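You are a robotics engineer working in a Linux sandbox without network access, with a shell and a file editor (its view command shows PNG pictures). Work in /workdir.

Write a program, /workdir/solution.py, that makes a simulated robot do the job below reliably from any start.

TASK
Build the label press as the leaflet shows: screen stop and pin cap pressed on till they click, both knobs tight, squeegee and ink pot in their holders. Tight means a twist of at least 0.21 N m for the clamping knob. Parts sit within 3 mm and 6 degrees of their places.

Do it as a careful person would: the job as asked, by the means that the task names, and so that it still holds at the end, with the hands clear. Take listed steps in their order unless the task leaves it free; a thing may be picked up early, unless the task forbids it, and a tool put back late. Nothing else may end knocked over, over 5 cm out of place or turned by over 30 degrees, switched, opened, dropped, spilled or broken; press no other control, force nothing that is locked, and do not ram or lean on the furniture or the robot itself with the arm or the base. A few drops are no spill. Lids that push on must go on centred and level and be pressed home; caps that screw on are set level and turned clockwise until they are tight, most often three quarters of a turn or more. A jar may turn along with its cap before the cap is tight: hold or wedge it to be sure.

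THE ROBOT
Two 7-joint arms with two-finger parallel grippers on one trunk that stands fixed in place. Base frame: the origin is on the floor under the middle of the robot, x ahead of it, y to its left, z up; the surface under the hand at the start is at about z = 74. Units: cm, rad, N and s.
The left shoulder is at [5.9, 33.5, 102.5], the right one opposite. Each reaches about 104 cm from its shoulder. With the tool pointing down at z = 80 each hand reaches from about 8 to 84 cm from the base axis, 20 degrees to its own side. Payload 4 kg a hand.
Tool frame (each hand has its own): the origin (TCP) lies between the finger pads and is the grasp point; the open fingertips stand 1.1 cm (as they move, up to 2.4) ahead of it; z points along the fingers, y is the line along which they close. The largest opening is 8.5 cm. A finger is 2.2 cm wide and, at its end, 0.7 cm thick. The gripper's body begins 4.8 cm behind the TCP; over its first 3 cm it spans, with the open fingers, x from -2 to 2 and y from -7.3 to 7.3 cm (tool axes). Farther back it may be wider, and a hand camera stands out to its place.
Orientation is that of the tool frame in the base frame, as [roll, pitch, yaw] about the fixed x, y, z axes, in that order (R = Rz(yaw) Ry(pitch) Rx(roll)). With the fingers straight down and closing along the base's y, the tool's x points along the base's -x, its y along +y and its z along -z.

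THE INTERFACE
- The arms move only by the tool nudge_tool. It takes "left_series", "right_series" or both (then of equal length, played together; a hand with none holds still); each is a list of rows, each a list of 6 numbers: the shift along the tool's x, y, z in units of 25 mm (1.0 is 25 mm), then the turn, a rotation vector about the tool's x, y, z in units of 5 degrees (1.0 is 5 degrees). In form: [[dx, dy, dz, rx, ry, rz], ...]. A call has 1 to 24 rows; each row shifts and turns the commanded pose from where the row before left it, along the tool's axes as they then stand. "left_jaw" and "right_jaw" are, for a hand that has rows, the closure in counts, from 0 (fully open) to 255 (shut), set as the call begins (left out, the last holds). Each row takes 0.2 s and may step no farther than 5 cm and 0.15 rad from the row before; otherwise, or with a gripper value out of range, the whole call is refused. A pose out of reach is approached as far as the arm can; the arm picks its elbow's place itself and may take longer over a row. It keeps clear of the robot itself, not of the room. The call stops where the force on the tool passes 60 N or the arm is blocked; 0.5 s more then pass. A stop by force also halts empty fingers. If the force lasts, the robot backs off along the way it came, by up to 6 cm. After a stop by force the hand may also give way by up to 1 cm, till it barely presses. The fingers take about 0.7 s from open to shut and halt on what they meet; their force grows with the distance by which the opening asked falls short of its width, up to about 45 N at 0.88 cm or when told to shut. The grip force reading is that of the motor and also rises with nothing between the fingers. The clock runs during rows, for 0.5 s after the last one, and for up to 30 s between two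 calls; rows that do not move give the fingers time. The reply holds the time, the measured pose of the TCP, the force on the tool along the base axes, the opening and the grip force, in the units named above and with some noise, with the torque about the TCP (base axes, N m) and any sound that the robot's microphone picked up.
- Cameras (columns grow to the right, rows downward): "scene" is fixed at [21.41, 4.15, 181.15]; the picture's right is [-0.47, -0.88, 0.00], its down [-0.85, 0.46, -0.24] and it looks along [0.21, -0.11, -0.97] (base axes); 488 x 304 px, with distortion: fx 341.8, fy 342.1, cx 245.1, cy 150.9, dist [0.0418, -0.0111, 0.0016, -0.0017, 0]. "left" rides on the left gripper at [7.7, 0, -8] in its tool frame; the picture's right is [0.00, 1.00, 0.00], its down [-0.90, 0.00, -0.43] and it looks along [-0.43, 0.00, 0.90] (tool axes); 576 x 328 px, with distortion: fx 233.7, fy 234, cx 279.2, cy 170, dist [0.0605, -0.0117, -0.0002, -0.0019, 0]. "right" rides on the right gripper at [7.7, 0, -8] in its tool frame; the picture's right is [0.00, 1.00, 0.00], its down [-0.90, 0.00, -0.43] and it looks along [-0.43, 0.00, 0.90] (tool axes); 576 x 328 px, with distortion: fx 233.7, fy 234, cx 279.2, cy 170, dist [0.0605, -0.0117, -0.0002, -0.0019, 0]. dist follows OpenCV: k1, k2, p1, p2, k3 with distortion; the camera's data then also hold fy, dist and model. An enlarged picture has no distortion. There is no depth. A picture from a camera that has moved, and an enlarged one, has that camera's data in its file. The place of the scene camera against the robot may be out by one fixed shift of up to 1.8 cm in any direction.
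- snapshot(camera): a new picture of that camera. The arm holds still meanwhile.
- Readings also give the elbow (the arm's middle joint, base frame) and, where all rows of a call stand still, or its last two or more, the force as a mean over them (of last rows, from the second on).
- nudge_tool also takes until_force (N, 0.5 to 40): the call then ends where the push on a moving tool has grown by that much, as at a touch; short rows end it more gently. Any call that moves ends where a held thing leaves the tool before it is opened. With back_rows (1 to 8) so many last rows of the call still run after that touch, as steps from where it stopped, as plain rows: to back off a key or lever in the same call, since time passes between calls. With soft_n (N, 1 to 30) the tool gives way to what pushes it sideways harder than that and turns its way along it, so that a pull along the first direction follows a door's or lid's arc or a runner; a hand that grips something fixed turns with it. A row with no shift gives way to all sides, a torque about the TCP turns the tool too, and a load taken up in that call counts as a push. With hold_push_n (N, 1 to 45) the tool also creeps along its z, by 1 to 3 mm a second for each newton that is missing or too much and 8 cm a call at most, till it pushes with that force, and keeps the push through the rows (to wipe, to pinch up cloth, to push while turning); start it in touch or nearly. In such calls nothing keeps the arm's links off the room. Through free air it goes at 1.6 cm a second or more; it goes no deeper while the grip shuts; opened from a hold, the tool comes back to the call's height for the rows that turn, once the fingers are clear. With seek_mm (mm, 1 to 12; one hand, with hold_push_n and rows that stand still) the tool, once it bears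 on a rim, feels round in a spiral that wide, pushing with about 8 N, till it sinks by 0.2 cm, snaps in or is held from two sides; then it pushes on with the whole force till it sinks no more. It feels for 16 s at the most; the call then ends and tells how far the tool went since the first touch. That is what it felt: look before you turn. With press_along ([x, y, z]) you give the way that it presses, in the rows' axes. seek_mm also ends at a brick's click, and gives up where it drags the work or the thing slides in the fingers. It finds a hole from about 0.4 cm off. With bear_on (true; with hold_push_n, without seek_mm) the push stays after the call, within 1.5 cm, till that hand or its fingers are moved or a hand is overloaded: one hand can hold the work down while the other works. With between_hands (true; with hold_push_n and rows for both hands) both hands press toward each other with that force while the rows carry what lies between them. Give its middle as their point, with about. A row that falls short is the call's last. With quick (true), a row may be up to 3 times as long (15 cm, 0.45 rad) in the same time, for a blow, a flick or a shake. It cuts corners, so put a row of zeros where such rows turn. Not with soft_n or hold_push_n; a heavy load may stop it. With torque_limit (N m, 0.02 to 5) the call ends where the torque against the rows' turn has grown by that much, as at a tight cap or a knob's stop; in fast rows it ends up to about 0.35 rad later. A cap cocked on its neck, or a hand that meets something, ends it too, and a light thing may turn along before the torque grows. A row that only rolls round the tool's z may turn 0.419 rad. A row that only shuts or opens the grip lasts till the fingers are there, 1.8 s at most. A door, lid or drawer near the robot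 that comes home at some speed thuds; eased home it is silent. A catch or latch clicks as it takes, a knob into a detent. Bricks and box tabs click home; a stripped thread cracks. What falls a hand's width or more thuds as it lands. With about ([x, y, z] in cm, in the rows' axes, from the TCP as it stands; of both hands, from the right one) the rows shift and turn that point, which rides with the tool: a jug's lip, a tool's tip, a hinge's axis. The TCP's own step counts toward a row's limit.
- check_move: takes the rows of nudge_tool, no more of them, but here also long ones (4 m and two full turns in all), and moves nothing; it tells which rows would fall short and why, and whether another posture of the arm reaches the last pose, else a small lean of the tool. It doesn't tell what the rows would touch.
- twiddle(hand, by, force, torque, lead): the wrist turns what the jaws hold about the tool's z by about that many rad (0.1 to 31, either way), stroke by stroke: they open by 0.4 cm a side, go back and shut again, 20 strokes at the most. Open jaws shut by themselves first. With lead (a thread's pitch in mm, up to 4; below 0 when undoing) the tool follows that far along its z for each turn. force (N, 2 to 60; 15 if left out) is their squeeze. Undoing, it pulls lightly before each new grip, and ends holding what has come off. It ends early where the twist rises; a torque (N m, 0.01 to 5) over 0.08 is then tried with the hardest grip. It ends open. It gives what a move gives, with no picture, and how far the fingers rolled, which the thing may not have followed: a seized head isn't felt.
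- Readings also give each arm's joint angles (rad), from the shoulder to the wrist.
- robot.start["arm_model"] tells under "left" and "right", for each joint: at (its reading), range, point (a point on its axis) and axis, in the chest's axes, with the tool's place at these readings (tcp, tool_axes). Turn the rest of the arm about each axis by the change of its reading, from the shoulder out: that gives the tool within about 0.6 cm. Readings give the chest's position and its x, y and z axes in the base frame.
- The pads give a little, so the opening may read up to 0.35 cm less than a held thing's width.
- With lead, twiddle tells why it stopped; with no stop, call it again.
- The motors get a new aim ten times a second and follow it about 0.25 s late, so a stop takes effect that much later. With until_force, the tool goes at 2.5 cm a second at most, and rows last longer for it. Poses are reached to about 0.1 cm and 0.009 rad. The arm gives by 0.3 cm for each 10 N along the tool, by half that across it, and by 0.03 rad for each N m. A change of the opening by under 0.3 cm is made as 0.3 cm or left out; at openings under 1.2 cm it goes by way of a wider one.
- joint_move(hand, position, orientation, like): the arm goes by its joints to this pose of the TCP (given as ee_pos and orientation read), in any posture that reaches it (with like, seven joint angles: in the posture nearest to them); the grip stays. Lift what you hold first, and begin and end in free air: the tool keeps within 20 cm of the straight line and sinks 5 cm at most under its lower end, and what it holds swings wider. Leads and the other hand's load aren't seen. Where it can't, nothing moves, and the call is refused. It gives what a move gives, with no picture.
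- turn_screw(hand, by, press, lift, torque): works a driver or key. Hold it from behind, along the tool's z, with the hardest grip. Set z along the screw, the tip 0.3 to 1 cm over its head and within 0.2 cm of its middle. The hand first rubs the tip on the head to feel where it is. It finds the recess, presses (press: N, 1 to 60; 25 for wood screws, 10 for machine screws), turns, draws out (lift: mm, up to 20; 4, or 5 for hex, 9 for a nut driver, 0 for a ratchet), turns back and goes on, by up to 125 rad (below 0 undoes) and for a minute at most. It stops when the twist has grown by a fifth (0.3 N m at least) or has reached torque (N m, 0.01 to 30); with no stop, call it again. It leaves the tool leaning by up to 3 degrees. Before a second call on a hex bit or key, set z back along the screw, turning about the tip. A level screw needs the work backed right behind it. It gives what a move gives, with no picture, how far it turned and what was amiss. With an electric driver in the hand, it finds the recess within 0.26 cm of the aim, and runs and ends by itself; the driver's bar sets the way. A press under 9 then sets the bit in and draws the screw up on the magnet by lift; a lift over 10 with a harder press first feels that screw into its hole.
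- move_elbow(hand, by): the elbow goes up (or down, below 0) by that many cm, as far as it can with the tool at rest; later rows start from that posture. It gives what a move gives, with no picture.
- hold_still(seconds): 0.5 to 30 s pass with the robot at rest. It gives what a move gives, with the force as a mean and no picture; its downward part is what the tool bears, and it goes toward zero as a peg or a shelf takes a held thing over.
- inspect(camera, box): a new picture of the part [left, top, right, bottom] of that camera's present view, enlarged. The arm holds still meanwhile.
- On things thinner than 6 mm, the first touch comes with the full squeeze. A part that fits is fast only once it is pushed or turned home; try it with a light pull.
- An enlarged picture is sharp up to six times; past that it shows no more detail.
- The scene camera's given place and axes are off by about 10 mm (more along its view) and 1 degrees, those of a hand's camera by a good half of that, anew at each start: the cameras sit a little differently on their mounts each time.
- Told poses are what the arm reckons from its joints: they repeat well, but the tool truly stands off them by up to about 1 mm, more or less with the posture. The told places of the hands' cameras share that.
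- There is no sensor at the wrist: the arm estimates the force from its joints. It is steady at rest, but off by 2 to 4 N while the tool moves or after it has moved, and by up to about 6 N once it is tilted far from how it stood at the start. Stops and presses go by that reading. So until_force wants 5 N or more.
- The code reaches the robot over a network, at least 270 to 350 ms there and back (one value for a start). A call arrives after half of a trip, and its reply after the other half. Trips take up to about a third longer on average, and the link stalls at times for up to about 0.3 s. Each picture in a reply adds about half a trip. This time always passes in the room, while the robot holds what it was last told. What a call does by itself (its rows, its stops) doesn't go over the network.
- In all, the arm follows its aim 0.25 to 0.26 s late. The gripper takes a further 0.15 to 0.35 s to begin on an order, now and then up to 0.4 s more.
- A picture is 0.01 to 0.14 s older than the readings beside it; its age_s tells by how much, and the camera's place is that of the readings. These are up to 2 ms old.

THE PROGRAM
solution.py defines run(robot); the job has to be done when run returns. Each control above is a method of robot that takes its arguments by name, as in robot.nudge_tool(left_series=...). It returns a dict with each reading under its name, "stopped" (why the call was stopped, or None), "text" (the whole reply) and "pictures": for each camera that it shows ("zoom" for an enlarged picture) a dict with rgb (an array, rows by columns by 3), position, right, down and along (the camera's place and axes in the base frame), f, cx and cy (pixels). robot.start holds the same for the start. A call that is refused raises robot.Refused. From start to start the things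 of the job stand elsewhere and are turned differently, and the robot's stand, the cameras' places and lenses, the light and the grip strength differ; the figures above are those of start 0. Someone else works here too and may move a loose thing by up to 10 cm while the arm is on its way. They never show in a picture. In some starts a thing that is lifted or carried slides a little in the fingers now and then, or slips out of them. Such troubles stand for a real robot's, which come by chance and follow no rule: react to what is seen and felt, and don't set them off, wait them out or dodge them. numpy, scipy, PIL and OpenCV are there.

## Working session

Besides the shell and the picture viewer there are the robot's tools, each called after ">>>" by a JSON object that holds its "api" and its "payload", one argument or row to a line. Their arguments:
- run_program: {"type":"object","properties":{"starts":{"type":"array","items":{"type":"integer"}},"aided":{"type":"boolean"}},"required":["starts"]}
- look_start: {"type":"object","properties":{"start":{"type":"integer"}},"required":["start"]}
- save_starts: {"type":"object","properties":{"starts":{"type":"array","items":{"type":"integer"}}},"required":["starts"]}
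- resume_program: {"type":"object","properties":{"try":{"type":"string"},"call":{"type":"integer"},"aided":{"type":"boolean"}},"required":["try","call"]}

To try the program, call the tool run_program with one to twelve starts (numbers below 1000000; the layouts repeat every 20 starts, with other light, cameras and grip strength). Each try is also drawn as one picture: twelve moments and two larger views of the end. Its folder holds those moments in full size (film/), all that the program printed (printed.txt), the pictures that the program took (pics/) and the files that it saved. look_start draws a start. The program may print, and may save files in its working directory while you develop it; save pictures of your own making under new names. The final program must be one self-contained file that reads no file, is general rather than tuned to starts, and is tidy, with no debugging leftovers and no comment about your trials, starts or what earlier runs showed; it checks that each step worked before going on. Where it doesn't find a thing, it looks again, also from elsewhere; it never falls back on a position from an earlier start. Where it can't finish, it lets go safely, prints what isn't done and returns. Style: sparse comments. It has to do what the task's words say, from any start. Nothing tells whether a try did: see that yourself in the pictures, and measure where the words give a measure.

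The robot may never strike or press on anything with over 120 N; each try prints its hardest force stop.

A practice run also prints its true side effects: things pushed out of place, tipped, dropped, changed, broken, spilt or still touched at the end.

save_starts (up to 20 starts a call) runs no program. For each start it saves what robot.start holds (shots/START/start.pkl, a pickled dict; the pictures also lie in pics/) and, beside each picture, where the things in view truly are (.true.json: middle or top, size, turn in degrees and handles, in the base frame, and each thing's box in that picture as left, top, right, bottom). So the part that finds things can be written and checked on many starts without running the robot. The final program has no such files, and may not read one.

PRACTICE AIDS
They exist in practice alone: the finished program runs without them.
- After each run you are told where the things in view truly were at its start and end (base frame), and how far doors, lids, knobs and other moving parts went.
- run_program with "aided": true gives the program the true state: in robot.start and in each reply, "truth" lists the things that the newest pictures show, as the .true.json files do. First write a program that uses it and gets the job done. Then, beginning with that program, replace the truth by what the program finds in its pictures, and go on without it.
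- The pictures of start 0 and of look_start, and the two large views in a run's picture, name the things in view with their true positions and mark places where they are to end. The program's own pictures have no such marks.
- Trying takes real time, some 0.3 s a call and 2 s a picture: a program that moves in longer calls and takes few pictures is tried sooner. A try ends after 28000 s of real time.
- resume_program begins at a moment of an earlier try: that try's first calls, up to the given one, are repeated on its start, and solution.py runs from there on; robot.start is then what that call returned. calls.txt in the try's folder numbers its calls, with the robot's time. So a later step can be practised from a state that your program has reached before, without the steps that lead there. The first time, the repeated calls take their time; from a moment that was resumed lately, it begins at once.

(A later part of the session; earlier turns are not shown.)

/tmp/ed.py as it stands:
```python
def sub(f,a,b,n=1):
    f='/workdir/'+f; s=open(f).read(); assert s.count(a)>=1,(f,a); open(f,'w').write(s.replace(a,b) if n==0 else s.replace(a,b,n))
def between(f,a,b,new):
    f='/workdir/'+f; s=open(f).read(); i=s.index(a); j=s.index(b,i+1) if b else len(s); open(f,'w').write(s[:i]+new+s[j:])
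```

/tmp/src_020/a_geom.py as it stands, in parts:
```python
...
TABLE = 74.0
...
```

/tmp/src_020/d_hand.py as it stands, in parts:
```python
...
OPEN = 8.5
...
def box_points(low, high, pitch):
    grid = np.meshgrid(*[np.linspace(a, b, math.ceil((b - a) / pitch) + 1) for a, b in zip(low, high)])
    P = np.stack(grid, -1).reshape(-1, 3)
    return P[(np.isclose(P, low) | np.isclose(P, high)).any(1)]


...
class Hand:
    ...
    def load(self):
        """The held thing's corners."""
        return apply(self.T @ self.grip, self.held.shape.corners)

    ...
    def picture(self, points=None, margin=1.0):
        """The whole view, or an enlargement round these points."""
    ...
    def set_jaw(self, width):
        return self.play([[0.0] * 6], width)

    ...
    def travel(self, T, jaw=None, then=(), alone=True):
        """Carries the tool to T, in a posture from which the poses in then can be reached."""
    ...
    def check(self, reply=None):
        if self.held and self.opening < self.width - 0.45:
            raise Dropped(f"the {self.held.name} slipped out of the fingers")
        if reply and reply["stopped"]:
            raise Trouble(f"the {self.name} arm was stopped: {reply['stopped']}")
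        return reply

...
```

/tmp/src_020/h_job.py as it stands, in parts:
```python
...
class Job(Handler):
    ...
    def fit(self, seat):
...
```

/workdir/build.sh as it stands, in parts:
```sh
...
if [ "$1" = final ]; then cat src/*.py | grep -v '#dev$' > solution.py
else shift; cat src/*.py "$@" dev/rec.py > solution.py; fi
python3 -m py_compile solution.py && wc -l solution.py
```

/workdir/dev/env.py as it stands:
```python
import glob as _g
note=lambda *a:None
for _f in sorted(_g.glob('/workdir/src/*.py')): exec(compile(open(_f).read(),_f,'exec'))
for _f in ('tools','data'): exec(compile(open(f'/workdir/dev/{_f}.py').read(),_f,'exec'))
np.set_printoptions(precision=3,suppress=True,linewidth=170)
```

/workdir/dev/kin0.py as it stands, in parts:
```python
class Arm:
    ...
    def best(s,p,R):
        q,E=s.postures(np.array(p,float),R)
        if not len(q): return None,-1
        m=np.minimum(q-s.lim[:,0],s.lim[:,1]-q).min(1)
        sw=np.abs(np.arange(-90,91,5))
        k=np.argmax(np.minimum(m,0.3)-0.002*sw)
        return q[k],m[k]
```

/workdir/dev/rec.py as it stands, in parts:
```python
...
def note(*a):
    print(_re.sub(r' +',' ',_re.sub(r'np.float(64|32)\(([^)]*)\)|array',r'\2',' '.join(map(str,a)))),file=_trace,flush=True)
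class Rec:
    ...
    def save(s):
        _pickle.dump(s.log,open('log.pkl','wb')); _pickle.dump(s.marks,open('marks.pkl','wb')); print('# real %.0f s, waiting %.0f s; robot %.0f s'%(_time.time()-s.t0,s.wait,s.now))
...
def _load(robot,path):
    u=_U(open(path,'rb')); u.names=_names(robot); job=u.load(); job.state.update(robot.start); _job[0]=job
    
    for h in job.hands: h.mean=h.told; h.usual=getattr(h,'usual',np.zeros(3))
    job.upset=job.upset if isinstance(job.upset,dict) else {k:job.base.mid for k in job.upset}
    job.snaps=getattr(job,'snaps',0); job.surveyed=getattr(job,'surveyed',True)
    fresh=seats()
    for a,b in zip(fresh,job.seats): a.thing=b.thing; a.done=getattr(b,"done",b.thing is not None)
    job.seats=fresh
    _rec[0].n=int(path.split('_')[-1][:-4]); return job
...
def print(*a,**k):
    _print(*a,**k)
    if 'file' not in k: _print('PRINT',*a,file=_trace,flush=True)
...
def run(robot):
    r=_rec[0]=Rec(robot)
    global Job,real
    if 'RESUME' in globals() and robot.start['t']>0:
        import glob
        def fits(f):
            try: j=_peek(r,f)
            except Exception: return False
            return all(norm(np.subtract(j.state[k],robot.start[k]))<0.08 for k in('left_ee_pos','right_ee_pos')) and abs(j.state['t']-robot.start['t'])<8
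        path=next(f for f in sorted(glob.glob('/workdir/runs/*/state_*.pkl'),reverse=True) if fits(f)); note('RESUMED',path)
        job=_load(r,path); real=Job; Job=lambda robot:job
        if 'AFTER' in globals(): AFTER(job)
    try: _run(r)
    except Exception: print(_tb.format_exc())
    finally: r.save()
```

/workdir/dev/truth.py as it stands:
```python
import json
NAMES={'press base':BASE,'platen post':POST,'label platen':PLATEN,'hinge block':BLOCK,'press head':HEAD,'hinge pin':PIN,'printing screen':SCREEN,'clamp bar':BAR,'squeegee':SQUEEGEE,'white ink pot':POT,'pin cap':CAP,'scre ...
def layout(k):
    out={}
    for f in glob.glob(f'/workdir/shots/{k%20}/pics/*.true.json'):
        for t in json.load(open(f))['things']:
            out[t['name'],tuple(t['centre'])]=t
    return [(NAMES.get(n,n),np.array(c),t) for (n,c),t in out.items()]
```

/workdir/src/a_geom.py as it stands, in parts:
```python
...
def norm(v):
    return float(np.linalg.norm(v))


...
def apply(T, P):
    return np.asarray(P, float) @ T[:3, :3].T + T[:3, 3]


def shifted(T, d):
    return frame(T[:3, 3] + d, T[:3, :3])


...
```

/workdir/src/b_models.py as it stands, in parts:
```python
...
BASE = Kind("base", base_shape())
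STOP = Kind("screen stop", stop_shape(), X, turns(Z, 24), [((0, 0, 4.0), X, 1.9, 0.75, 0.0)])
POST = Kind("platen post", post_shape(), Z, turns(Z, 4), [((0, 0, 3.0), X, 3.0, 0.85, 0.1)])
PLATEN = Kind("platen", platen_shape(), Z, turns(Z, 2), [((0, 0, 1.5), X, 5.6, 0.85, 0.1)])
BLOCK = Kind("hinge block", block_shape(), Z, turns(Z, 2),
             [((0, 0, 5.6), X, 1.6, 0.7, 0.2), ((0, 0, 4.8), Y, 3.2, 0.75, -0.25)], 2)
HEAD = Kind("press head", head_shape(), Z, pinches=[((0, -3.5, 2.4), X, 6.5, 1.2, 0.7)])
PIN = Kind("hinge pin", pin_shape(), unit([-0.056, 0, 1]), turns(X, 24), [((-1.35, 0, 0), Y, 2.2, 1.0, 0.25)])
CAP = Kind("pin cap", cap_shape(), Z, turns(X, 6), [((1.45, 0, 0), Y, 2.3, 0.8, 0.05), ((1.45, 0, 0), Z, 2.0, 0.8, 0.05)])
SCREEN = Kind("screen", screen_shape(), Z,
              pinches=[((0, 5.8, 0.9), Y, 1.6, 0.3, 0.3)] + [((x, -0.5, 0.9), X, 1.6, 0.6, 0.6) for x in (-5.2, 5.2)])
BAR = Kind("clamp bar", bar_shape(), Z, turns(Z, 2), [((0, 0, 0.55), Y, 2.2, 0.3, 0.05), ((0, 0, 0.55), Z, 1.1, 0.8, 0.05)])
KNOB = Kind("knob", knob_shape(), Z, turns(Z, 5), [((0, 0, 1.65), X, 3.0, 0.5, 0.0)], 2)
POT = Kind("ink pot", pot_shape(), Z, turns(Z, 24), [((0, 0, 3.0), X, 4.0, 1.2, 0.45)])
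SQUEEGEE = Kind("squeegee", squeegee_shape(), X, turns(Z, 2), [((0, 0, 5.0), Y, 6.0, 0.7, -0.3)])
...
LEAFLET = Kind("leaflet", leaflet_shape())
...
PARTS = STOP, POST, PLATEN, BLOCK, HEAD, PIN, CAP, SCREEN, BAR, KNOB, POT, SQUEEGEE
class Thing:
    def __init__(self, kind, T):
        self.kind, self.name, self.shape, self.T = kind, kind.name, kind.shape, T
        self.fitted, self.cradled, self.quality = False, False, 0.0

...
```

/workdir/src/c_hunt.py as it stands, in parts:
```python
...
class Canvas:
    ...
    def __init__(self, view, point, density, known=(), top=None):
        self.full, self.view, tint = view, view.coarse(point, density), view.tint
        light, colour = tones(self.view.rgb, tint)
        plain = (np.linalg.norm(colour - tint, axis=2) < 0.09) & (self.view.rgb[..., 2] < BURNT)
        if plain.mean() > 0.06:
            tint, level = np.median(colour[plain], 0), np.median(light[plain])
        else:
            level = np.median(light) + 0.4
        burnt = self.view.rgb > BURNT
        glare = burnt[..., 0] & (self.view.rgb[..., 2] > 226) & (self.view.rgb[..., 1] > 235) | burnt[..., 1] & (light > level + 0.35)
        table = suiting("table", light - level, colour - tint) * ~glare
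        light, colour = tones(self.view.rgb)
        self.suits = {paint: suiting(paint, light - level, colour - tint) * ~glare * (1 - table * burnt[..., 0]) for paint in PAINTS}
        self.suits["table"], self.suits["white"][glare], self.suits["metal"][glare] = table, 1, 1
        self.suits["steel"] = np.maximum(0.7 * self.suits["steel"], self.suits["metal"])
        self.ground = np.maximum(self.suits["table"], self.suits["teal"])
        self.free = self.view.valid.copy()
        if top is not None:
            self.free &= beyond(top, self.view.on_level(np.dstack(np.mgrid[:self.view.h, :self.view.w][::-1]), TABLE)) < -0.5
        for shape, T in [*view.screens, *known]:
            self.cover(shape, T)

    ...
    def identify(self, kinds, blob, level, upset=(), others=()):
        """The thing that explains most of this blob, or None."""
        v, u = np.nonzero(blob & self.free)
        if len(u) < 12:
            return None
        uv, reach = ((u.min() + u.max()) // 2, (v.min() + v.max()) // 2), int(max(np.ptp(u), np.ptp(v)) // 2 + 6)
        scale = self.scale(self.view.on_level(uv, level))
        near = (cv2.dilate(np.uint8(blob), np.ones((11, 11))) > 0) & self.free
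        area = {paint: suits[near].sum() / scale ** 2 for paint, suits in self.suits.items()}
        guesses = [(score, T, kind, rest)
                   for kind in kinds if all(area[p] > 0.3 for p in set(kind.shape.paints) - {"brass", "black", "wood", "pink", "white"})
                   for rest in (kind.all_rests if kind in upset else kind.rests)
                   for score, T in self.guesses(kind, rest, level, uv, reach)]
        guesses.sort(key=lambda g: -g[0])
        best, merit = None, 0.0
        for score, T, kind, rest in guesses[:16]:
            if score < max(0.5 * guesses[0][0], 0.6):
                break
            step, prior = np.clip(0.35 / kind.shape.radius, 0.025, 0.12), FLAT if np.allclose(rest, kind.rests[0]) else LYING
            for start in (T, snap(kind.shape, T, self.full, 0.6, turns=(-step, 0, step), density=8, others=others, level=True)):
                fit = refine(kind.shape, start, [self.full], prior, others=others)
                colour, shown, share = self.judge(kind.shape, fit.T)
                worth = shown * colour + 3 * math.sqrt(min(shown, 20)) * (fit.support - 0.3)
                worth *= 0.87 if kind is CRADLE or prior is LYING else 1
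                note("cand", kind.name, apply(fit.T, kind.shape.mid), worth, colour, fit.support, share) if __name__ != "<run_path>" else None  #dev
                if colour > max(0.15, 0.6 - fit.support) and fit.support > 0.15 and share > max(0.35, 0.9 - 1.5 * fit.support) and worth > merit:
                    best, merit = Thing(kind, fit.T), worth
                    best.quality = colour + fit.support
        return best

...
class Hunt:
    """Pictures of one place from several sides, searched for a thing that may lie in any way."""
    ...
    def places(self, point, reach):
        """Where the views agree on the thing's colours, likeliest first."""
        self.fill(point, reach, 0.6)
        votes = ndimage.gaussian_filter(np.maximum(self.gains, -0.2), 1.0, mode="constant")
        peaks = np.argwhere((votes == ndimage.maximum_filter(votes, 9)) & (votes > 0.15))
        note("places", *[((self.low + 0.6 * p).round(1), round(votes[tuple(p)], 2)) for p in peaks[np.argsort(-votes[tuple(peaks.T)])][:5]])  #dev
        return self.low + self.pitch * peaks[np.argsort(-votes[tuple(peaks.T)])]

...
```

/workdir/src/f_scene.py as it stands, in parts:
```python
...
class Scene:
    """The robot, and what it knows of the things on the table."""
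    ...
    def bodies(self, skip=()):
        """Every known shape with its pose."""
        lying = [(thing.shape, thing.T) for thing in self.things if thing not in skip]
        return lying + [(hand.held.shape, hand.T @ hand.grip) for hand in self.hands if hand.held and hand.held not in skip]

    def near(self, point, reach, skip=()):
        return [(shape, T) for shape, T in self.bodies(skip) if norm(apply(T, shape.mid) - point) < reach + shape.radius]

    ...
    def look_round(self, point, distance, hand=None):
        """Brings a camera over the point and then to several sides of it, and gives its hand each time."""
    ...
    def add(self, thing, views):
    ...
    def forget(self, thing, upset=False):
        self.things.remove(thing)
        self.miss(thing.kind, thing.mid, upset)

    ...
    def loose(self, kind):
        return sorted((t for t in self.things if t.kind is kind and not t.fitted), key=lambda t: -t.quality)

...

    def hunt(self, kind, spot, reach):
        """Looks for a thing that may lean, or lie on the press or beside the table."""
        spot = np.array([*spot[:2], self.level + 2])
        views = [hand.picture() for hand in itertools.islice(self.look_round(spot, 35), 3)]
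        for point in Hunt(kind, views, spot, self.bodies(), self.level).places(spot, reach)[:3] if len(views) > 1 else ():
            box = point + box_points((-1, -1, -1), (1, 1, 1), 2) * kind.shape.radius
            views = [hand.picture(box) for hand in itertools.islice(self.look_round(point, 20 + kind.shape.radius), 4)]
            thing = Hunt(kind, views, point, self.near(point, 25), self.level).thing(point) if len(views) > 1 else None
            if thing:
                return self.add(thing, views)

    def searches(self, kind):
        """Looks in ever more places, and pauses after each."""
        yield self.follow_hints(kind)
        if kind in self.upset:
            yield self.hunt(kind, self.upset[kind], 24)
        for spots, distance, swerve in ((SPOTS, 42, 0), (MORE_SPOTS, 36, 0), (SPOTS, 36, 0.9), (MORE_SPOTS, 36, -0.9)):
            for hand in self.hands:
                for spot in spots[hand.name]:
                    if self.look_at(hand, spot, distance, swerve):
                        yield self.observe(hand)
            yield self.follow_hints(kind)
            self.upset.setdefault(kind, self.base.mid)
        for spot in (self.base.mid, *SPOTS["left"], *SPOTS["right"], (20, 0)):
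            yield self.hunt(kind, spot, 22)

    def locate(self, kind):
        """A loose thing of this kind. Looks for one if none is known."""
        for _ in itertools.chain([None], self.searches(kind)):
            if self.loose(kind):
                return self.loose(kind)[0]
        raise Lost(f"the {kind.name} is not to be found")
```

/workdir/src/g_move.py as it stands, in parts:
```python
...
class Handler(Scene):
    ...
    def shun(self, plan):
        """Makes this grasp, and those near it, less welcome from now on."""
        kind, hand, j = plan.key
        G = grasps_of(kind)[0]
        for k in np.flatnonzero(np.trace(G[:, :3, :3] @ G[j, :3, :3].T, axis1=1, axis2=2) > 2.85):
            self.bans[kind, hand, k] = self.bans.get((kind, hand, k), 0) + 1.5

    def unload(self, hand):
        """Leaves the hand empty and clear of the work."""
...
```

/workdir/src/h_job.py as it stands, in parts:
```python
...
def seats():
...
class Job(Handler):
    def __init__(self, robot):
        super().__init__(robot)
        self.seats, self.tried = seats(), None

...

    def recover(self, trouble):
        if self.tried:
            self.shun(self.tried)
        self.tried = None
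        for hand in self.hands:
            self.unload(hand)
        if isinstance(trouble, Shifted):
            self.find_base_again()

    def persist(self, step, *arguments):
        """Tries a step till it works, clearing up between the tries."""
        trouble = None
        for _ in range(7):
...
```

View /workdir/view/a.png

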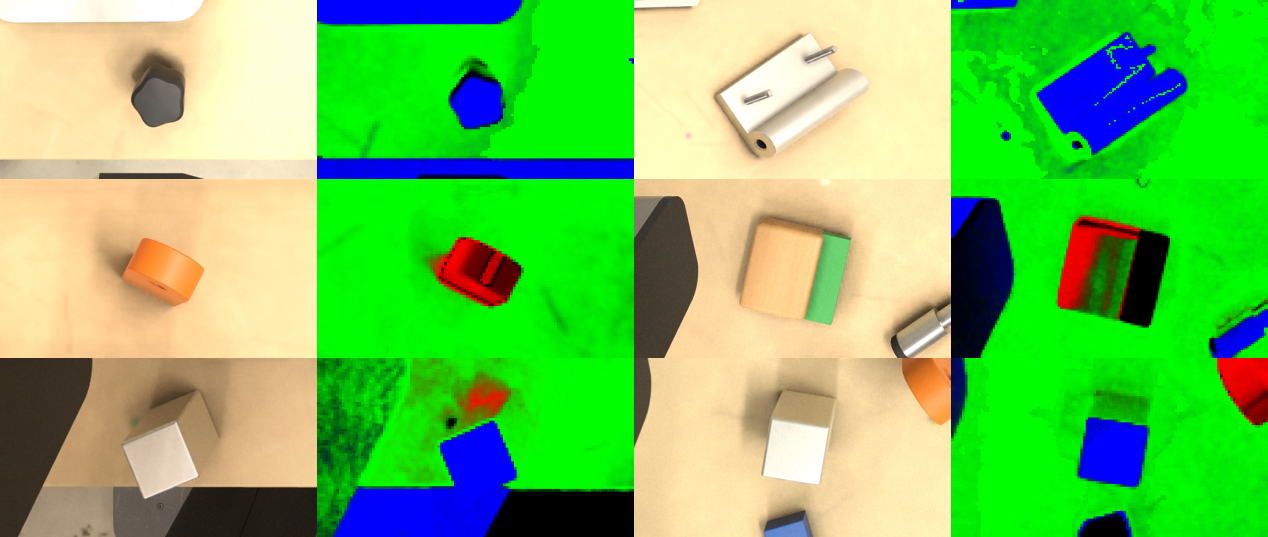

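```bash
cd /workdir && python3 - <<'E'
exec(open('/tmp/ed.py').read())
f='src/c_hunt.py'
sub(f,'np.maximum(0.7 * self.suits["steel"], self.suits["metal"])','np.maximum.reduce([0.7 * self.suits["steel"], self.suits["metal"], 0.47 * table])')
sub(f,'share > max(0.35, 0.9 - 1.5 * fit.support)','share > max(0.45, 1 - 1.2 * fit.support)')
E
OMP_NUM_THREADS=1 python3 dev/t_id2.py N | grep -v "009_start40" | cut -c1-150;  OMP_NUM_THREADS=1 python3 dev/t_id2.py U | grep  "False" | grep -v 009_start40 | cut -c1-150
```

```text
020_start103 125 press head True -> press head | good 57.59 0.89 0.48 1.00 | rival platen 46.25 0.72 0.42 1.00
020_start107 96 pin in its cradle True -> pin in its cradle | good 37.01 0.87 0.18 1.00 | rival cradle 31.58 0.90 0.50 1.00
020_start108 122 press head True -> press head | good 49.40 0.75 0.46 1.00 | rival platen 41.00 0.64 0.30 1.00
255 of 266
clamp bar          n 18 colour [0.64 0.73 0.79] support [0.38 0.44 0.61] share [1. 1. 1.]
hinge block        n 36 colour [0.25 0.71 0.81] support [0.26 0.34 0.44] share [0.55 1.   1.  ]
ink pot            n 18 colour [0.71 0.74 0.87] support [0.33 0.4  0.45] share [1. 1. 1.]
knob               n 36 colour [0.5  0.6  0.64] support [0.21 0.31 0.42] share [0.9 1.  1. ]
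pin cap            n 18 colour [0.48 0.5  0.59] support [0.32 0.44 0.5 ] share [1. 1. 1.]
pin in its cradle  n 19 colour [0.76 0.79 0.86] support [0.18 0.28 0.39] share [0.52 1.   1.  ]
platen             n 19 colour [0.85 0.87 0.91] support [0.32 0.57 0.76] share [0.99 0.99 1.  ]
platen post        n 20 colour [0.47 0.56 0.68] support [0.23 0.33 0.47] share [0.57 0.88 1.  ]
press head         n 18 colour [0.57 0.71 0.76] support [0.31 0.34 0.47] share [1. 1. 1.]
screen             n 18 colour [0.6  0.68 0.75] support [0.53 0.56 0.72] share [1. 1. 1.]
screen stop        n 18 colour [0.49 0.65 0.7 ] support [0.43 0.5  0.57] share [1. 1. 1.]
squeegee           n 18 colour [0.28 0.55 0.78] support [0.21 0.28 0.52] share [0.94 1.   1.  ]
020_start103 137 platen post False -> platen post | good 9.93 0.61 0.31 1.00 | rival platen post 10.24 0.56 0.39 1.00
```

```bash
cd /workdir && python3 - <<'E'
exec(open('/tmp/ed.py').read())
sub('dev/rec.py','''    except Exception: print(_tb.format_exc())
    finally: r.save()''','''    except Exception: print(_tb.format_exc())
    finally:
        try: _report(r)
        except Exception: print(_tb.format_exc())
        r.save()
_NAMES={'press base':BASE,'platen post':POST,'label platen':PLATEN,'hinge block':BLOCK,'press head':HEAD,'hinge pin':PIN,'printing screen':SCREEN,'clamp bar':BAR,'squeegee':SQUEEGEE,'white ink pot':POT,'pin cap':CAP,'screen stop':STOP,'clamping knob':KNOB,'leaflet':LEAFLET}
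def _truth(rep):
    t=rep.get('truth'); t=t.get('things',t) if isinstance(t,dict) else t
    if isinstance(t,dict): t=sum((v['things'] if isinstance(v,dict) else v for v in t.values()),[])
    return t
def _report(r):
    j=_job[0]
    if not r.start.get('truth') or j.base is None: return
    t=_truth(r.snapshot(camera='scene')); b=next(x for x in t if x['name']=='press base'); R=j.base.T[:3,:3]; out=[]; worst=0
    for s in j.seats:
        want=apply(s.place,s.kind.shape.mid)-(0,0,3.3)
        c=[((np.array(x['centre'])-b['centre'])@R-want,x) for x in t if _NAMES.get(x['name']) is s.kind]
        if not c: out.append(s.kind.name+' unseen'); continue
        d,x=min(c,key=lambda p:norm(p[0])); worst=max(worst,norm(d)); tilt=x['tilt']%90; tilt=min(tilt,90-tilt); dy=0 if s.free else (x['yaw']-b['yaw']+45)%90-45
        note('TRUE',s.kind.name,d.round(2),tilt,dy)
        if norm(d)>0.22 or tilt>3 or abs(dy)>3: out.append('%s %s t%d y%d'%(s.kind.name,d.round(2),tilt,dy))
    print('# worst %.2f'%worst,'; '.join(out))''')
sub('src/h_job.py','''    def recover(self, trouble):
        if self.tried:
            self.shun(self.tried)
        self.tried = None
        for hand in self.hands:
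            self.unload(hand)
''','''    def recover(self, trouble):
        """Empties the hands. A sort of part that has failed twice is looked at anew, as it may have been mistaken."""
        plan, self.tried = self.tried, None
        for hand in self.hands:
            self.unload(hand)
        if plan:
            self.shun(plan)
            kind = plan.key[0]
            self.failures.append(kind)
            for thing in self.loose(kind) if self.failures.count(kind) > 1 else ():
                self.forget(thing, True)
''')
sub('src/h_job.py','self.seats, self.tried = seats(), None','self.seats, self.tried, self.failures = seats(), None, []')
sub('dev/rec.py','    job.snaps=getattr','    job.failures=getattr(job,"failures",[])\n    job.snaps=getattr')
between('src/f_scene.py','    def hunt(self','    def searches(self','''    def pin_down(self, kind, point):
        """The thing at this point, in whatever way it lies, from close views on several sides; or None."""
        box = point + box_points((-1, -1, -1), (1, 1, 1), 2) * kind.shape.radius
        views = [hand.picture(box) for hand in itertools.islice(self.look_round(point, 20 + kind.shape.radius), 4)]
        thing = Hunt(kind, views, point, self.near(point, 25), self.level).thing(point) if len(views) > 1 else None
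        return thing and self.add(thing, views)[0]

    def hunt(self, kind, spot, reach):
        """Looks for a thing that may lean, or lie on the press or beside the table."""
        spot = np.array([*spot[:2], self.level + 2])
        views = [hand.picture() for hand in itertools.islice(self.look_round(spot, 35), 3)]
        for point in Hunt(kind, views, spot, self.bodies(), self.level).places(spot, reach)[:3] if len(views) > 1 else ():
            if self.pin_down(kind, point):
                return

''')
between('src/f_scene.py','        for _ in itertools.chain([None], self.searches','        raise Lost','''        for _ in itertools.chain([None], self.searches(kind)):
            for thing in self.loose(kind):
                if not thing.doubtful:
                    return thing
                self.things.remove(thing)
                self.pin_down(kind, thing.mid) or self.things.append(thing)
                self.things[-1].doubtful = False
                return self.things[-1]
''')
sub('src/b_models.py','self.fitted, self.cradled, self.quality = False, False, 0.0','self.fitted, self.cradled, self.doubtful, self.quality = False, False, False, 0.0')
sub('src/c_hunt.py','''                    best.quality = colour + fit.support
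''','''                    best.quality, best.doubtful = colour + fit.support, kind in upset
''')
sub('dev/rec.py','    job.snaps=getattr','    for t in job.things: t.doubtful=getattr(t,"doubtful",False)\n    job.snaps=getattr')
E
cat > dev/drop.py <<'E'

_dropped=set()
_fetch=Handler.fetch
def _fetch2(self,kind,way,finishers):
    plan=_fetch(self,kind,way,finishers)
    rng=np.random.default_rng(int(abs(self.base.T[0,3])*1000)+PARTS.index(kind)+17*len(_dropped))
    if kind not in _dropped and kind.name in DROP:
        _dropped.add(kind); hand=plan.hand
        spot=apply(self.base.T,(rng.uniform(-15,15),rng.uniform(-15,12),0))
        T=shifted(hand.T,np.r_[(spot-hand.load.mean(0))[:2],TABLE+9.8-hand.load[:,2].min()])
        try: hand.travel(T)
        except Dropped: raise
        except Trouble: pass
        note('DROP',kind.name,hand.load.mean(0).round(1))
        hand.set_jaw(OPEN); hand.set_jaw(0); hand.check()
    return plan
Handler.fetch=_fetch2
_add=Scene.add
def _add2(self,thing,views):
    out=_add(self,thing,views)
    t=_truth(self.state)
    if t and self.surveyed:
        c=[x for x in t if _NAMES.get(x['name']) is thing.kind]
        if c:
            x=min(c,key=lambda x:norm(x['centre']-thing.mid)); note('  truth',x['centre'],x['yaw'],x['tilt'],'err',(thing.mid-x['centre']).round(2))
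    return out
Scene.add=_add2
E
echo "DROP=()" > /tmp/d0.py; ./res.sh /tmp/d0.py dev/drop.py
```

```text
2608 solution.py
```

>>> {"api": "run_program", "payload": {
  "starts": [112,113,114,115,116,117,118,119],
  "aided": true
}}

```text
start 112: the program ran to its end; ended at 676 s after 393 calls; force stops 0; side effects: none; picture: runs/021_start112/film.png
truly, at the start (base frame, cm): press base middle [44.6, -16.5, 77.3], turned -171.0 degrees; platen post middle [44.8, 11.7, 76.0], turned 64.0 degrees; label platen middle [49.1, 28.8, 75.0], turned 17.0 degrees; hinge block middle [52.1, 1.6, 77.7], turned 35.0 degrees; hinge block middle [30.1, -35.0, 77.7], turned 108.0 degrees; press head middle [54.0, -48.1, 75.7], turned 120.0 degrees; hinge pin middle [51.4, 13.4, 76.4], turned 0.0 degrees; printing screen middle [31.8, -60.8, 74.7], turned -159.0 degrees; clamp bar middle [23.3, 36.2, 74.5], turned 178.0 degrees; squeegee middle [33.8, 31.9, 74.9], turned -70.0 degrees; white ink pot middle [34.1, 21.8, 76.0], turned -58.0 degrees; pin cap middle [50.8, -35.0, 75.0], turned 75.0 degrees; screen stop middle [33.5, 38.7, 74.9], turned -172.0 degrees; clamping knob middle [56.6, -36.9, 75.1], turned 91.0 degrees; clamping knob middle [27.5, -21.0, 75.1], turned 80.0 degrees; leaflet middle [73.6, -6.9, 87.3], turned -89.0 degrees
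truly, at the end (base frame, cm): press base middle [44.6, -16.5, 77.3], turned -171.0 degrees; label platen middle [44.1, -13.4, 78.7], turned -172.0 degrees; hinge block middle [51.5, -26.1, 78.4], turned 9.0 degrees; hinge block middle [40.9, -27.7, 78.4], turned 9.0 degrees; press head middle [45.9, -25.0, 80.9], turned -171.0 degrees; hinge pin middle [51.4, 13.4, 76.4], turned 0.0 degrees; printing screen middle [31.8, -60.8, 74.7], turned -159.0 degrees; clamp bar middle [23.3, 36.2, 74.5], turned 178.0 degrees; squeegee middle [33.7, 31.6, 74.9], turned -70.0 degrees; white ink pot middle [34.1, 21.8, 76.0], turned -58.0 degrees; pin cap middle [50.8, -35.0, 75.0], turned 75.0 degrees; screen stop middle [42.9, -5.9, 77.4], turned -171.0 degrees; clamping knob middle [56.6, -36.9, 75.1], turned 91.0 degrees; clamping knob middle [27.5, -21.0, 75.1], turned 80.0 degrees
the fingers met something on their way to the screen stop
the fingers met something on their way to the screen stop
the fingers met something on their way to the screen stop
the fingers met something on their way to the screen stop
the fingers met something on their way to the screen stop
the fingers met something on their way to the screen stop
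no grasp suits the hinge pin
no grasp suits the hinge pin
no grasp suits the hinge pin
no grasp suits the hinge pin
no grasp suits the hinge pin
no grasp suits the hinge pin
no grasp suits the hinge pin
Stopping: no grasp suits the hinge pin
Not done: hinge pin, pin cap, screen, clamp bar, knob, knob, ink pot, squeegee
# worst 64.01 platen post unseen; hinge pin [-10.98 -39.    -4.2 ] t0 y0; pin cap [-10.64   8.73  -5.6 ] t0 y0; screen [19.45 43.4  -6.09] t0 y12; clamp bar [ 12.96 -62.34  -6.55] t0 y-11; knob [-5.82 15.   -7.65] t0 y0; knob [14.5  -5.18 -7.65] t0 y0; ink pot [ -4.4  -34.46  -0.78] t0 y0; squeegee [ 12.69 -44.2   -3.1 ] t0 y11
# real 749 s, waiting 696 s; robot 675 s

start 113: the program ran to its end; ended at 1576 s after 924 calls; force stops 0; side effects: none; picture: runs/021_start113/film.png
truly, at the start (base frame, cm): press base middle [48.3, -19.9, 77.3], turned -92.0 degrees; platen post middle [37.9, 14.8, 76.0], turned 174.0 degrees; label platen middle [52.9, 4.3, 75.0], turned -77.0 degrees; hinge block middle [68.0, -17.4, 77.7], turned 24.0 degrees; hinge block middle [65.9, -33.5, 77.7], turned -83.0 degrees; press head middle [70.5, -57.6, 75.7], turned -45.0 degrees; hinge pin middle [61.4, 8.4, 76.4], turned 0.0 degrees; printing screen middle [43.3, -67.4, 74.7], turned 146.0 degrees; clamp bar middle [36.0, -3.3, 74.5], turned 176.0 degrees; squeegee middle [49.0, 27.6, 74.9], turned -87.0 degrees; white ink pot middle [36.2, 3.2, 76.0], turned -156.0 degrees; pin cap middle [58.4, -36.3, 75.0], turned 112.0 degrees; screen stop middle [44.5, 15.2, 74.9], turned -55.0 degrees; clamping knob middle [46.5, -38.1, 75.1], turned 73.0 degrees; clamping knob middle [49.5, -46.4, 75.1], turned -22.0 degrees
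truly, at the end (base frame, cm): press base middle [48.3, -19.9, 77.3], turned -92.0 degrees; platen post middle [45.0, -19.8, 76.7], turned -2.0 degrees; label platen middle [52.9, 4.3, 75.0], turned -77.0 degrees; hinge block middle [68.0, -17.4, 77.7], turned 24.0 degrees; hinge block middle [65.9, -33.5, 77.7], turned -83.0 degrees; press head middle [70.5, -57.6, 75.7], turned -45.0 degrees; hinge pin middle [61.4, 8.4, 76.4], turned 0.0 degrees; printing screen middle [43.3, -67.4, 74.7], turned 146.0 degrees; clamp bar middle [36.0, -3.3, 74.5], turned 176.0 degrees; squeegee middle [49.0, 27.6, 74.9], turned -87.0 degrees; white ink pot middle [36.2, 3.2, 76.0], turned -156.0 degrees; pin cap middle [58.4, -36.3, 75.0], turned 112.0 degrees; screen stop middle [37.6, -19.5, 77.4], turned -64.0 degrees; clamping knob middle [46.5, -38.1, 75.1], turned 73.0 degrees; clamping knob middle [49.5, -46.4, 75.1], turned -22.0 degrees
the platen is no longer where it lay
no grasp suits the platen
no grasp suits the platen
no grasp suits the platen
no grasp suits the platen
no grasp suits the platen
no grasp suits the platen
no grasp suits the platen
Stopping: no grasp suits the platen
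Not done: platen, hinge block, hinge block, press head, hinge pin, pin cap, screen, clamp bar, knob, knob, ink pot, squeegee
# worst 48.07 platen [-24.36   6.87  -3.79] t0 y15; hinge block [ 2.1   9.09 -0.8 ] t0 y26; hinge block [ 7.56  7.61 -0.8 ] t0 y9; press head [36.82 15.07 -5.26] t0 y-43; hinge pin [-28.45   1.5   -4.2 ] t0 y0; pin cap [ 8.65  0.22 -5.6 ] t0 y0; screen [47.66 -1.58 -6.09] t0 y-32; clamp bar [-16.12 -19.93  -6.55] t0 y-2; knob [21.17 -8.1  -7.65] t0 y0; knob [15.17 -8.1  -7.65] t0 y0; ink pot [-31.52  -7.98  -0.78] t0 y0; squeegee [-38.19   3.88  -3.1 ] t0 y5
# real 1407 s, waiting 1273 s; robot 1575 s

start 114: the program ran to its end; ended at 1146 s after 718 calls; force stops 0; side effects: none; picture: runs/021_start114/film.png
truly, at the start (base frame, cm): press base middle [39.6, -21.4, 77.3], turned 179.0 degrees; platen post middle [44.3, -2.9, 76.0], turned -75.0 degrees; label platen middle [33.4, 7.7, 75.0], turned 1.0 degrees; hinge block middle [40.6, 15.3, 77.7], turned -8.0 degrees; hinge block middle [54.0, -50.2, 77.7], turned 175.0 degrees; press head middle [55.0, -62.3, 75.7], turned 64.0 degrees; hinge pin middle [56.4, 8.4, 76.4], turned 0.0 degrees; printing screen middle [35.1, -56.2, 74.7], turned -67.0 degrees; clamp bar middle [61.2, 11.4, 74.5], turned 96.0 degrees; squeegee middle [49.7, 25.8, 74.9], turned -84.0 degrees; white ink pot middle [50.7, -3.7, 76.0], turned -164.0 degrees; pin cap middle [44.0, -41.8, 75.0], turned 63.0 degrees; screen stop middle [57.5, -12.3, 74.9], turned -133.0 degrees; clamping knob middle [34.0, -41.5, 75.1], turned -90.0 degrees; clamping knob middle [25.6, -40.9, 75.1], turned -144.0 degrees; leaflet middle [78.7, -12.5, 87.3], turned -85.0 degrees
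truly, at the end (base frame, cm): press base middle [39.6, -21.4, 77.3], turned 179.0 degrees; platen post middle [39.6, -18.2, 76.7], turned -1.0 degrees; label platen middle [39.6, -18.2, 78.7], turned 178.0 degrees; hinge block middle [33.8, -31.7, 78.4], turned 179.0 degrees; hinge block middle [44.6, -32.0, 78.4], turned 178.0 degrees; press head middle [39.1, -29.8, 80.9], turned 179.0 degrees; hinge pin middle [39.7, -31.8, 80.5], turned -94.0 degrees; printing screen middle [33.3, -60.7, 74.7], turned -66.0 degrees; clamp bar middle [61.2, 11.4, 74.5], turned 96.0 degrees; squeegee middle [49.7, 25.8, 74.9], turned -84.0 degrees; white ink pot middle [50.7, -3.7, 76.0], turned -164.0 degrees; pin cap middle [48.8, -44.7, 75.0], turned 20.0 degrees; screen stop middle [39.8, -10.7, 77.4], turned 60.0 degrees; clamping knob middle [34.0, -41.5, 75.1], turned -90.0 degrees; clamping knob middle [25.6, -40.9, 75.1], turned -144.0 degrees
the platen post slipped out of the fingers
the pin cap lies otherwise than was thought
the fingers can't get there to push
the fingers can't get there to push
the pin cap lies otherwise than was thought
the fingers can't get there to push
the fingers can't get there to push
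the fingers can't get there to push
the fingers can't get there to push
the fingers can't get there to push
Stopping: the fingers can't get there to push
Not done: pin cap, screen, clamp bar, knob, knob, ink pot, squeegee
# worst 45.83 hinge block [ 0.2  -0.07 -0.1 ] t3 y0; press head [ 0.3  -0.15 -0.06] t0 y0; pin cap [-17.1   12.58  -5.6 ] t0 y0; screen [ 5.37 41.03 -6.09] t0 y25; clamp bar [-20.82 -40.3   -6.55] t0 y7; knob [ 8.03 13.23 -7.65] t0 y0; knob [ 2.03 13.23 -7.65] t0 y0; ink pot [-19.58 -12.96  -0.78] t0 y0; squeegee [  0.32 -42.43  -3.1 ] t0 y7
# real 1148 s, waiting 1062 s; robot 1146 s

start 115: the program ran to its end; ended at 1439 s after 700 calls; force stops 0; side effects: none; picture: runs/021_start115/film.png
truly, at the start (base frame, cm): press base middle [39.5, -22.2, 77.3], turned -91.0 degrees; platen post middle [29.6, 19.9, 76.0], turned -86.0 degrees; label platen middle [39.7, 12.5, 75.0], turned -97.0 degrees; hinge block middle [46.1, -2.1, 77.7], turned -120.0 degrees; hinge block middle [59.5, -21.9, 77.7], turned 167.0 degrees; press head middle [74.9, -40.7, 75.7], turned -46.0 degrees; hinge pin middle [56.4, 8.4, 76.4], turned 0.0 degrees; printing screen middle [36.5, -51.5, 74.7], turned 180.0 degrees; clamp bar middle [61.6, -13.8, 74.5], turned 72.0 degrees; squeegee middle [56.1, 21.5, 74.9], turned -88.0 degrees; white ink pot middle [37.4, 4.3, 76.0], turned 113.0 degrees; pin cap middle [50.5, -39.0, 75.0], turned 82.0 degrees; screen stop middle [32.3, -5.1, 74.9], turned -154.0 degrees; clamping knob middle [50.8, -58.6, 75.1], turned -11.0 degrees; clamping knob middle [42.8, -38.1, 75.1], turned -115.0 degrees; leaflet middle [78.0, -8.9, 87.3], turned -84.0 degrees
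truly, at the end (base frame, cm): press base middle [39.5, -22.2, 77.3], turned -91.0 degrees; label platen middle [36.3, -22.1, 78.7], turned -91.0 degrees; hinge block middle [50.1, -17.0, 78.4], turned 89.0 degrees; hinge block middle [49.9, -27.7, 78.4], turned 89.0 degrees; press head middle [48.0, -22.3, 80.9], turned -91.0 degrees; hinge pin middle [49.9, -22.0, 80.4], turned -1.0 degrees; printing screen middle [37.9, -22.2, 80.7], turned -91.0 degrees; clamp bar middle [46.5, -22.2, 80.9], turned -91.0 degrees; squeegee middle [34.6, -12.8, 77.9], turned 89.0 degrees; white ink pot middle [34.4, -31.1, 76.7], turned -11.0 degrees; pin cap middle [49.8, -29.7, 80.4], turned -1.0 degrees; screen stop middle [28.8, -22.0, 77.4], turned 161.0 degrees; clamping knob middle [46.6, -19.3, 82.6], turned -174.0 degrees; clamping knob middle [46.5, -25.3, 82.6], turned -105.0 degrees
The press is built.
# worst 0.23 platen post unseen; hinge pin [-0.03 -0.1  -0.2 ] t0 y0
# real 1610 s, waiting 1546 s; robot 1438 s

start 116: the program ran to its end; ended at 1409 s after 677 calls; force stops 0; side effects: none; picture: runs/021_start116/film.png
truly, at the start (base frame, cm): press base middle [42.5, -21.0, 77.3], turned -90.0 degrees; platen post middle [33.0, -4.5, 76.0], turned 89.0 degrees; label platen middle [32.2, 4.4, 75.0], turned 25.0 degrees; hinge block middle [50.3, 2.3, 77.7], turned 141.0 degrees; hinge block middle [57.9, -53.8, 77.7], turned -106.0 degrees; press head middle [32.1, -48.1, 75.7], turned -157.0 degrees; hinge pin middle [56.4, 8.4, 76.4], turned 0.0 degrees; printing screen middle [40.6, -60.9, 74.7], turned 87.0 degrees; clamp bar middle [63.7, -11.4, 74.5], turned -110.0 degrees; squeegee middle [40.3, 23.4, 74.9], turned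 -98.0 degrees; white ink pot middle [49.8, 17.8, 76.0], turned -5.0 degrees; pin cap middle [52.5, -38.3, 75.0], turned 102.0 degrees; screen stop middle [31.2, 25.4, 74.9], turned 72.0 degrees; clamping knob middle [26.3, -25.7, 75.1], turned -171.0 degrees; clamping knob middle [53.0, -45.8, 75.1], turned 72.0 degrees; leaflet middle [79.6, -17.9, 87.3], turned -94.0 degrees
truly, at the end (base frame, cm): press base middle [42.5, -21.0, 77.3], turned -90.0 degrees; hinge block middle [53.0, -15.7, 78.4], turned 90.0 degrees; hinge block middle [53.0, -26.4, 78.4], turned 90.0 degrees; press head middle [51.0, -21.1, 80.9], turned -90.0 degrees; hinge pin middle [53.0, -20.7, 80.4], turned 0.0 degrees; printing screen middle [40.9, -21.0, 80.7], turned -90.0 degrees; clamp bar middle [49.5, -21.0, 80.9], turned 90.0 degrees; squeegee middle [37.5, -11.8, 77.9], turned 90.0 degrees; white ink pot middle [37.5, -30.0, 76.7], turned -50.0 degrees; pin cap middle [52.9, -28.4, 80.4], turned 0.0 degrees; clamping knob middle [49.5, -18.1, 82.6], turned 39.0 degrees; clamping knob middle [49.5, -24.1, 82.6], turned -176.0 degrees
The press is built.
# worst 0.22 screen stop unseen; platen post unseen; platen unseen; squeegee [ 0.11 -0.03 -0.1 ] t4 y0
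# real 1540 s, waiting 1478 s; robot 1408 s

start 117: the program ran to its end; ended at 1408 s after 667 calls; force stops 0; side effects: none; picture: runs/021_start117/film.png
truly, at the start (base frame, cm): press base middle [41.0, -13.4, 77.3], turned -89.0 degrees; platen post middle [58.8, 5.1, 76.0], turned -113.0 degrees; label platen middle [36.6, 22.7, 75.0], turned 13.0 degrees; hinge block middle [29.3, 8.1, 77.7], turned -169.0 degrees; hinge block middle [58.8, -1.5, 77.7], turned 39.0 degrees; press head middle [57.5, -36.8, 75.7], turned -10.0 degrees; hinge pin middle [56.4, 18.4, 76.4], turned 0.0 degrees; printing screen middle [38.6, -52.2, 74.7], turned 26.0 degrees; clamp bar middle [47.1, 23.4, 74.5], turned -28.0 degrees; squeegee middle [47.9, 33.5, 74.9], turned -94.0 degrees; white ink pot middle [33.8, 33.4, 76.0], turned -80.0 degrees; pin cap middle [58.4, -25.9, 75.0], turned 58.0 degrees; screen stop middle [58.6, 30.4, 74.9], turned 15.0 degrees; clamping knob middle [37.1, -31.9, 75.1], turned -154.0 degrees; clamping knob middle [45.3, -35.8, 75.1], turned -132.0 degrees; leaflet middle [75.1, -2.6, 87.3], turned -86.0 degrees
truly, at the end (base frame, cm): press base middle [41.0, -13.4, 77.3], turned -89.0 degrees; label platen middle [37.8, -13.5, 78.7], turned -89.0 degrees; hinge block middle [51.4, -7.9, 78.4], turned 91.0 degrees; hinge block middle [51.5, -18.7, 78.4], turned -89.0 degrees; press head middle [49.5, -13.4, 80.9], turned -89.0 degrees; hinge pin middle [51.4, -12.9, 80.4], turned 1.0 degrees; printing screen middle [39.3, -13.5, 80.7], turned -89.0 degrees; clamp bar middle [47.9, -13.5, 80.9], turned 91.0 degrees; squeegee middle [35.8, -4.3, 77.9], turned 91.0 degrees; white ink pot middle [36.1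, -22.4, 76.7], turned 7.0 degrees; pin cap middle [51.6, -20.7, 80.4], turned 180.0 degrees; screen stop middle [30.3, -13.6, 77.4], turned -58.0 degrees; clamping knob middle [48.0, -10.5, 82.6], turned 27.0 degrees; clamping knob middle [48.1, -16.5, 82.6], turned 112.0 degrees
The press is built.
# worst 0.29 platen post unseen; hinge pin [ 0.01 -0.09 -0.2 ] t0 y0; pin cap [ 0.13 -0.03 -0.2 ] t0 y0; clamp bar [ 0.22 -0.1  -0.15] t0 y0
# real 1552 s, waiting 1492 s; robot 1407 s

start 118: the program ran to its end; ended at 1642 s after 833 calls; force stops 0; side effects: none; picture: runs/021_start118/film.png
truly, at the start (base frame, cm): press base middle [44.5, -20.8, 77.3], turned -89.0 degrees; platen post middle [28.1, -1.1, 76.0], turned 111.0 degrees; label platen middle [26.4, 6.6, 75.0], turned -77.0 degrees; hinge block middle [24.4, 15.4, 77.7], turned 30.0 degrees; hinge block middle [32.7, -36.9, 77.7], turned -76.0 degrees; press head middle [63.3, -49.3, 75.7], turned -93.0 degrees; hinge pin middle [51.4, 8.4, 76.4], turned 0.0 degrees; printing screen middle [39.9, -60.4, 74.7], turned -54.0 degrees; clamp bar middle [42.7, 13.7, 74.5], turned 131.0 degrees; squeegee middle [41.6, 24.1, 74.9], turned -97.0 degrees; white ink pot middle [54.4, 24.9, 76.0], turned 8.0 degrees; pin cap middle [35.7, -41.3, 75.0], turned 61.0 degrees; screen stop middle [25.1, -7.7, 74.9], turned 153.0 degrees; clamping knob middle [20.2, -37.6, 75.1], turned 153.0 degrees; clamping knob middle [54.9, -37.9, 75.1], turned -13.0 degrees; leaflet middle [74.7, -20.0, 87.3], turned -91.0 degrees
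truly, at the end (base frame, cm): press base middle [44.8, -21.0, 77.3], turned -89.0 degrees; hinge block middle [55.2, -15.5, 78.4], turned 91.0 degrees; hinge block middle [55.3, -26.3, 78.4], turned -89.0 degrees; press head middle [53.3, -21.0, 80.9], turned -89.0 degrees; hinge pin middle [55.2, -20.5, 80.4], turned 1.0 degrees; printing screen middle [43.2, -21.1, 80.7], turned -89.0 degrees; clamp bar middle [51.8, -21.1, 80.9], turned -89.0 degrees; squeegee middle [39.7, -11.8, 77.9], turned 91.0 degrees; white ink pot middle [39.9, -30.0, 76.7], turned 70.0 degrees; pin cap middle [55.3, -28.3, 80.4], turned -179.0 degrees; clamping knob middle [51.9, -24.0, 82.6], turned 173.0 degrees; clamping knob middle [51.8, -18.0, 82.6], turned 118.0 degrees
the left arm can't get there
The press is built.
# worst 0.24 screen stop unseen; platen post unseen; platen unseen; hinge pin [-0.09 -0.1  -0.2 ] t0 y0
# real 1742 s, waiting 1669 s; robot 1641 s

start 119: the program ran to its end; ended at 1375 s after 672 calls; force stops 0; side effects: none; picture: runs/021_start119/film.png
truly, at the start (base frame, cm): press base middle [37.7, -17.4, 77.3], turned -96.0 degrees; platen post middle [27.8, 22.2, 76.0], turned 90.0 degrees; label platen middle [24.9, 11.4, 75.0], turned -22.0 degrees; hinge block middle [54.7, -34.6, 77.7], turned 110.0 degrees; hinge block middle [35.2, -33.5, 77.7], turned -7.0 degrees; press head middle [62.2, -51.7, 75.7], turned 45.0 degrees; hinge pin middle [51.4, 13.4, 76.4], turned 0.0 degrees; printing screen middle [32.3, -56.3, 74.7], turned -117.0 degrees; clamp bar middle [44.0, 5.8, 74.5], turned 178.0 degrees; squeegee middle [44.6, 31.6, 74.9], turned -99.0 degrees; white ink pot middle [29.4, 30.4, 76.0], turned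 -164.0 degrees; pin cap middle [48.0, -37.3, 75.0], turned 77.0 degrees; screen stop middle [44.8, 22.4, 74.9], turned 0.0 degrees; clamping knob middle [38.7, -39.7, 75.1], turned 77.0 degrees; clamping knob middle [25.4, -34.5, 75.1], turned -69.0 degrees; leaflet middle [69.8, -17.9, 87.3], turned -89.0 degrees
truly, at the end (base frame, cm): press base middle [37.7, -17.3, 77.3], turned -96.0 degrees; label platen middle [34.6, -17.0, 78.7], turned -97.0 degrees; hinge block middle [47.5, -23.9, 78.4], turned -96.0 degrees; hinge block middle [48.7, -13.2, 78.4], turned -96.0 degrees; press head middle [46.2, -18.4, 80.9], turned -96.0 degrees; hinge pin middle [48.2, -18.1, 80.4], turned -6.0 degrees; printing screen middle [36.1, -17.2, 80.7], turned -96.0 degrees; clamp bar middle [44.7, -18.2, 80.9], turned -97.0 degrees; squeegee middle [33.8, -7.6, 77.9], turned 84.0 degrees; white ink pot middle [31.7, -25.7, 76.7], turned 85.0 degrees; pin cap middle [47.4, -25.8, 80.4], turned -6.0 degrees; screen stop middle [27.1, -16.2, 77.4], turned 118.0 degrees; clamping knob middle [45.0, -15.3, 82.6], turned -175.0 degrees; clamping knob middle [44.4, -21.2, 82.6], turned -40.0 degrees
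the fingers missed the screen
The press is built.
# worst 0.22 platen post unseen; pin cap [ 0.01  0.09 -0.2 ] t0 y0
# real 1485 s, waiting 1421 s; robot 1374 s
```

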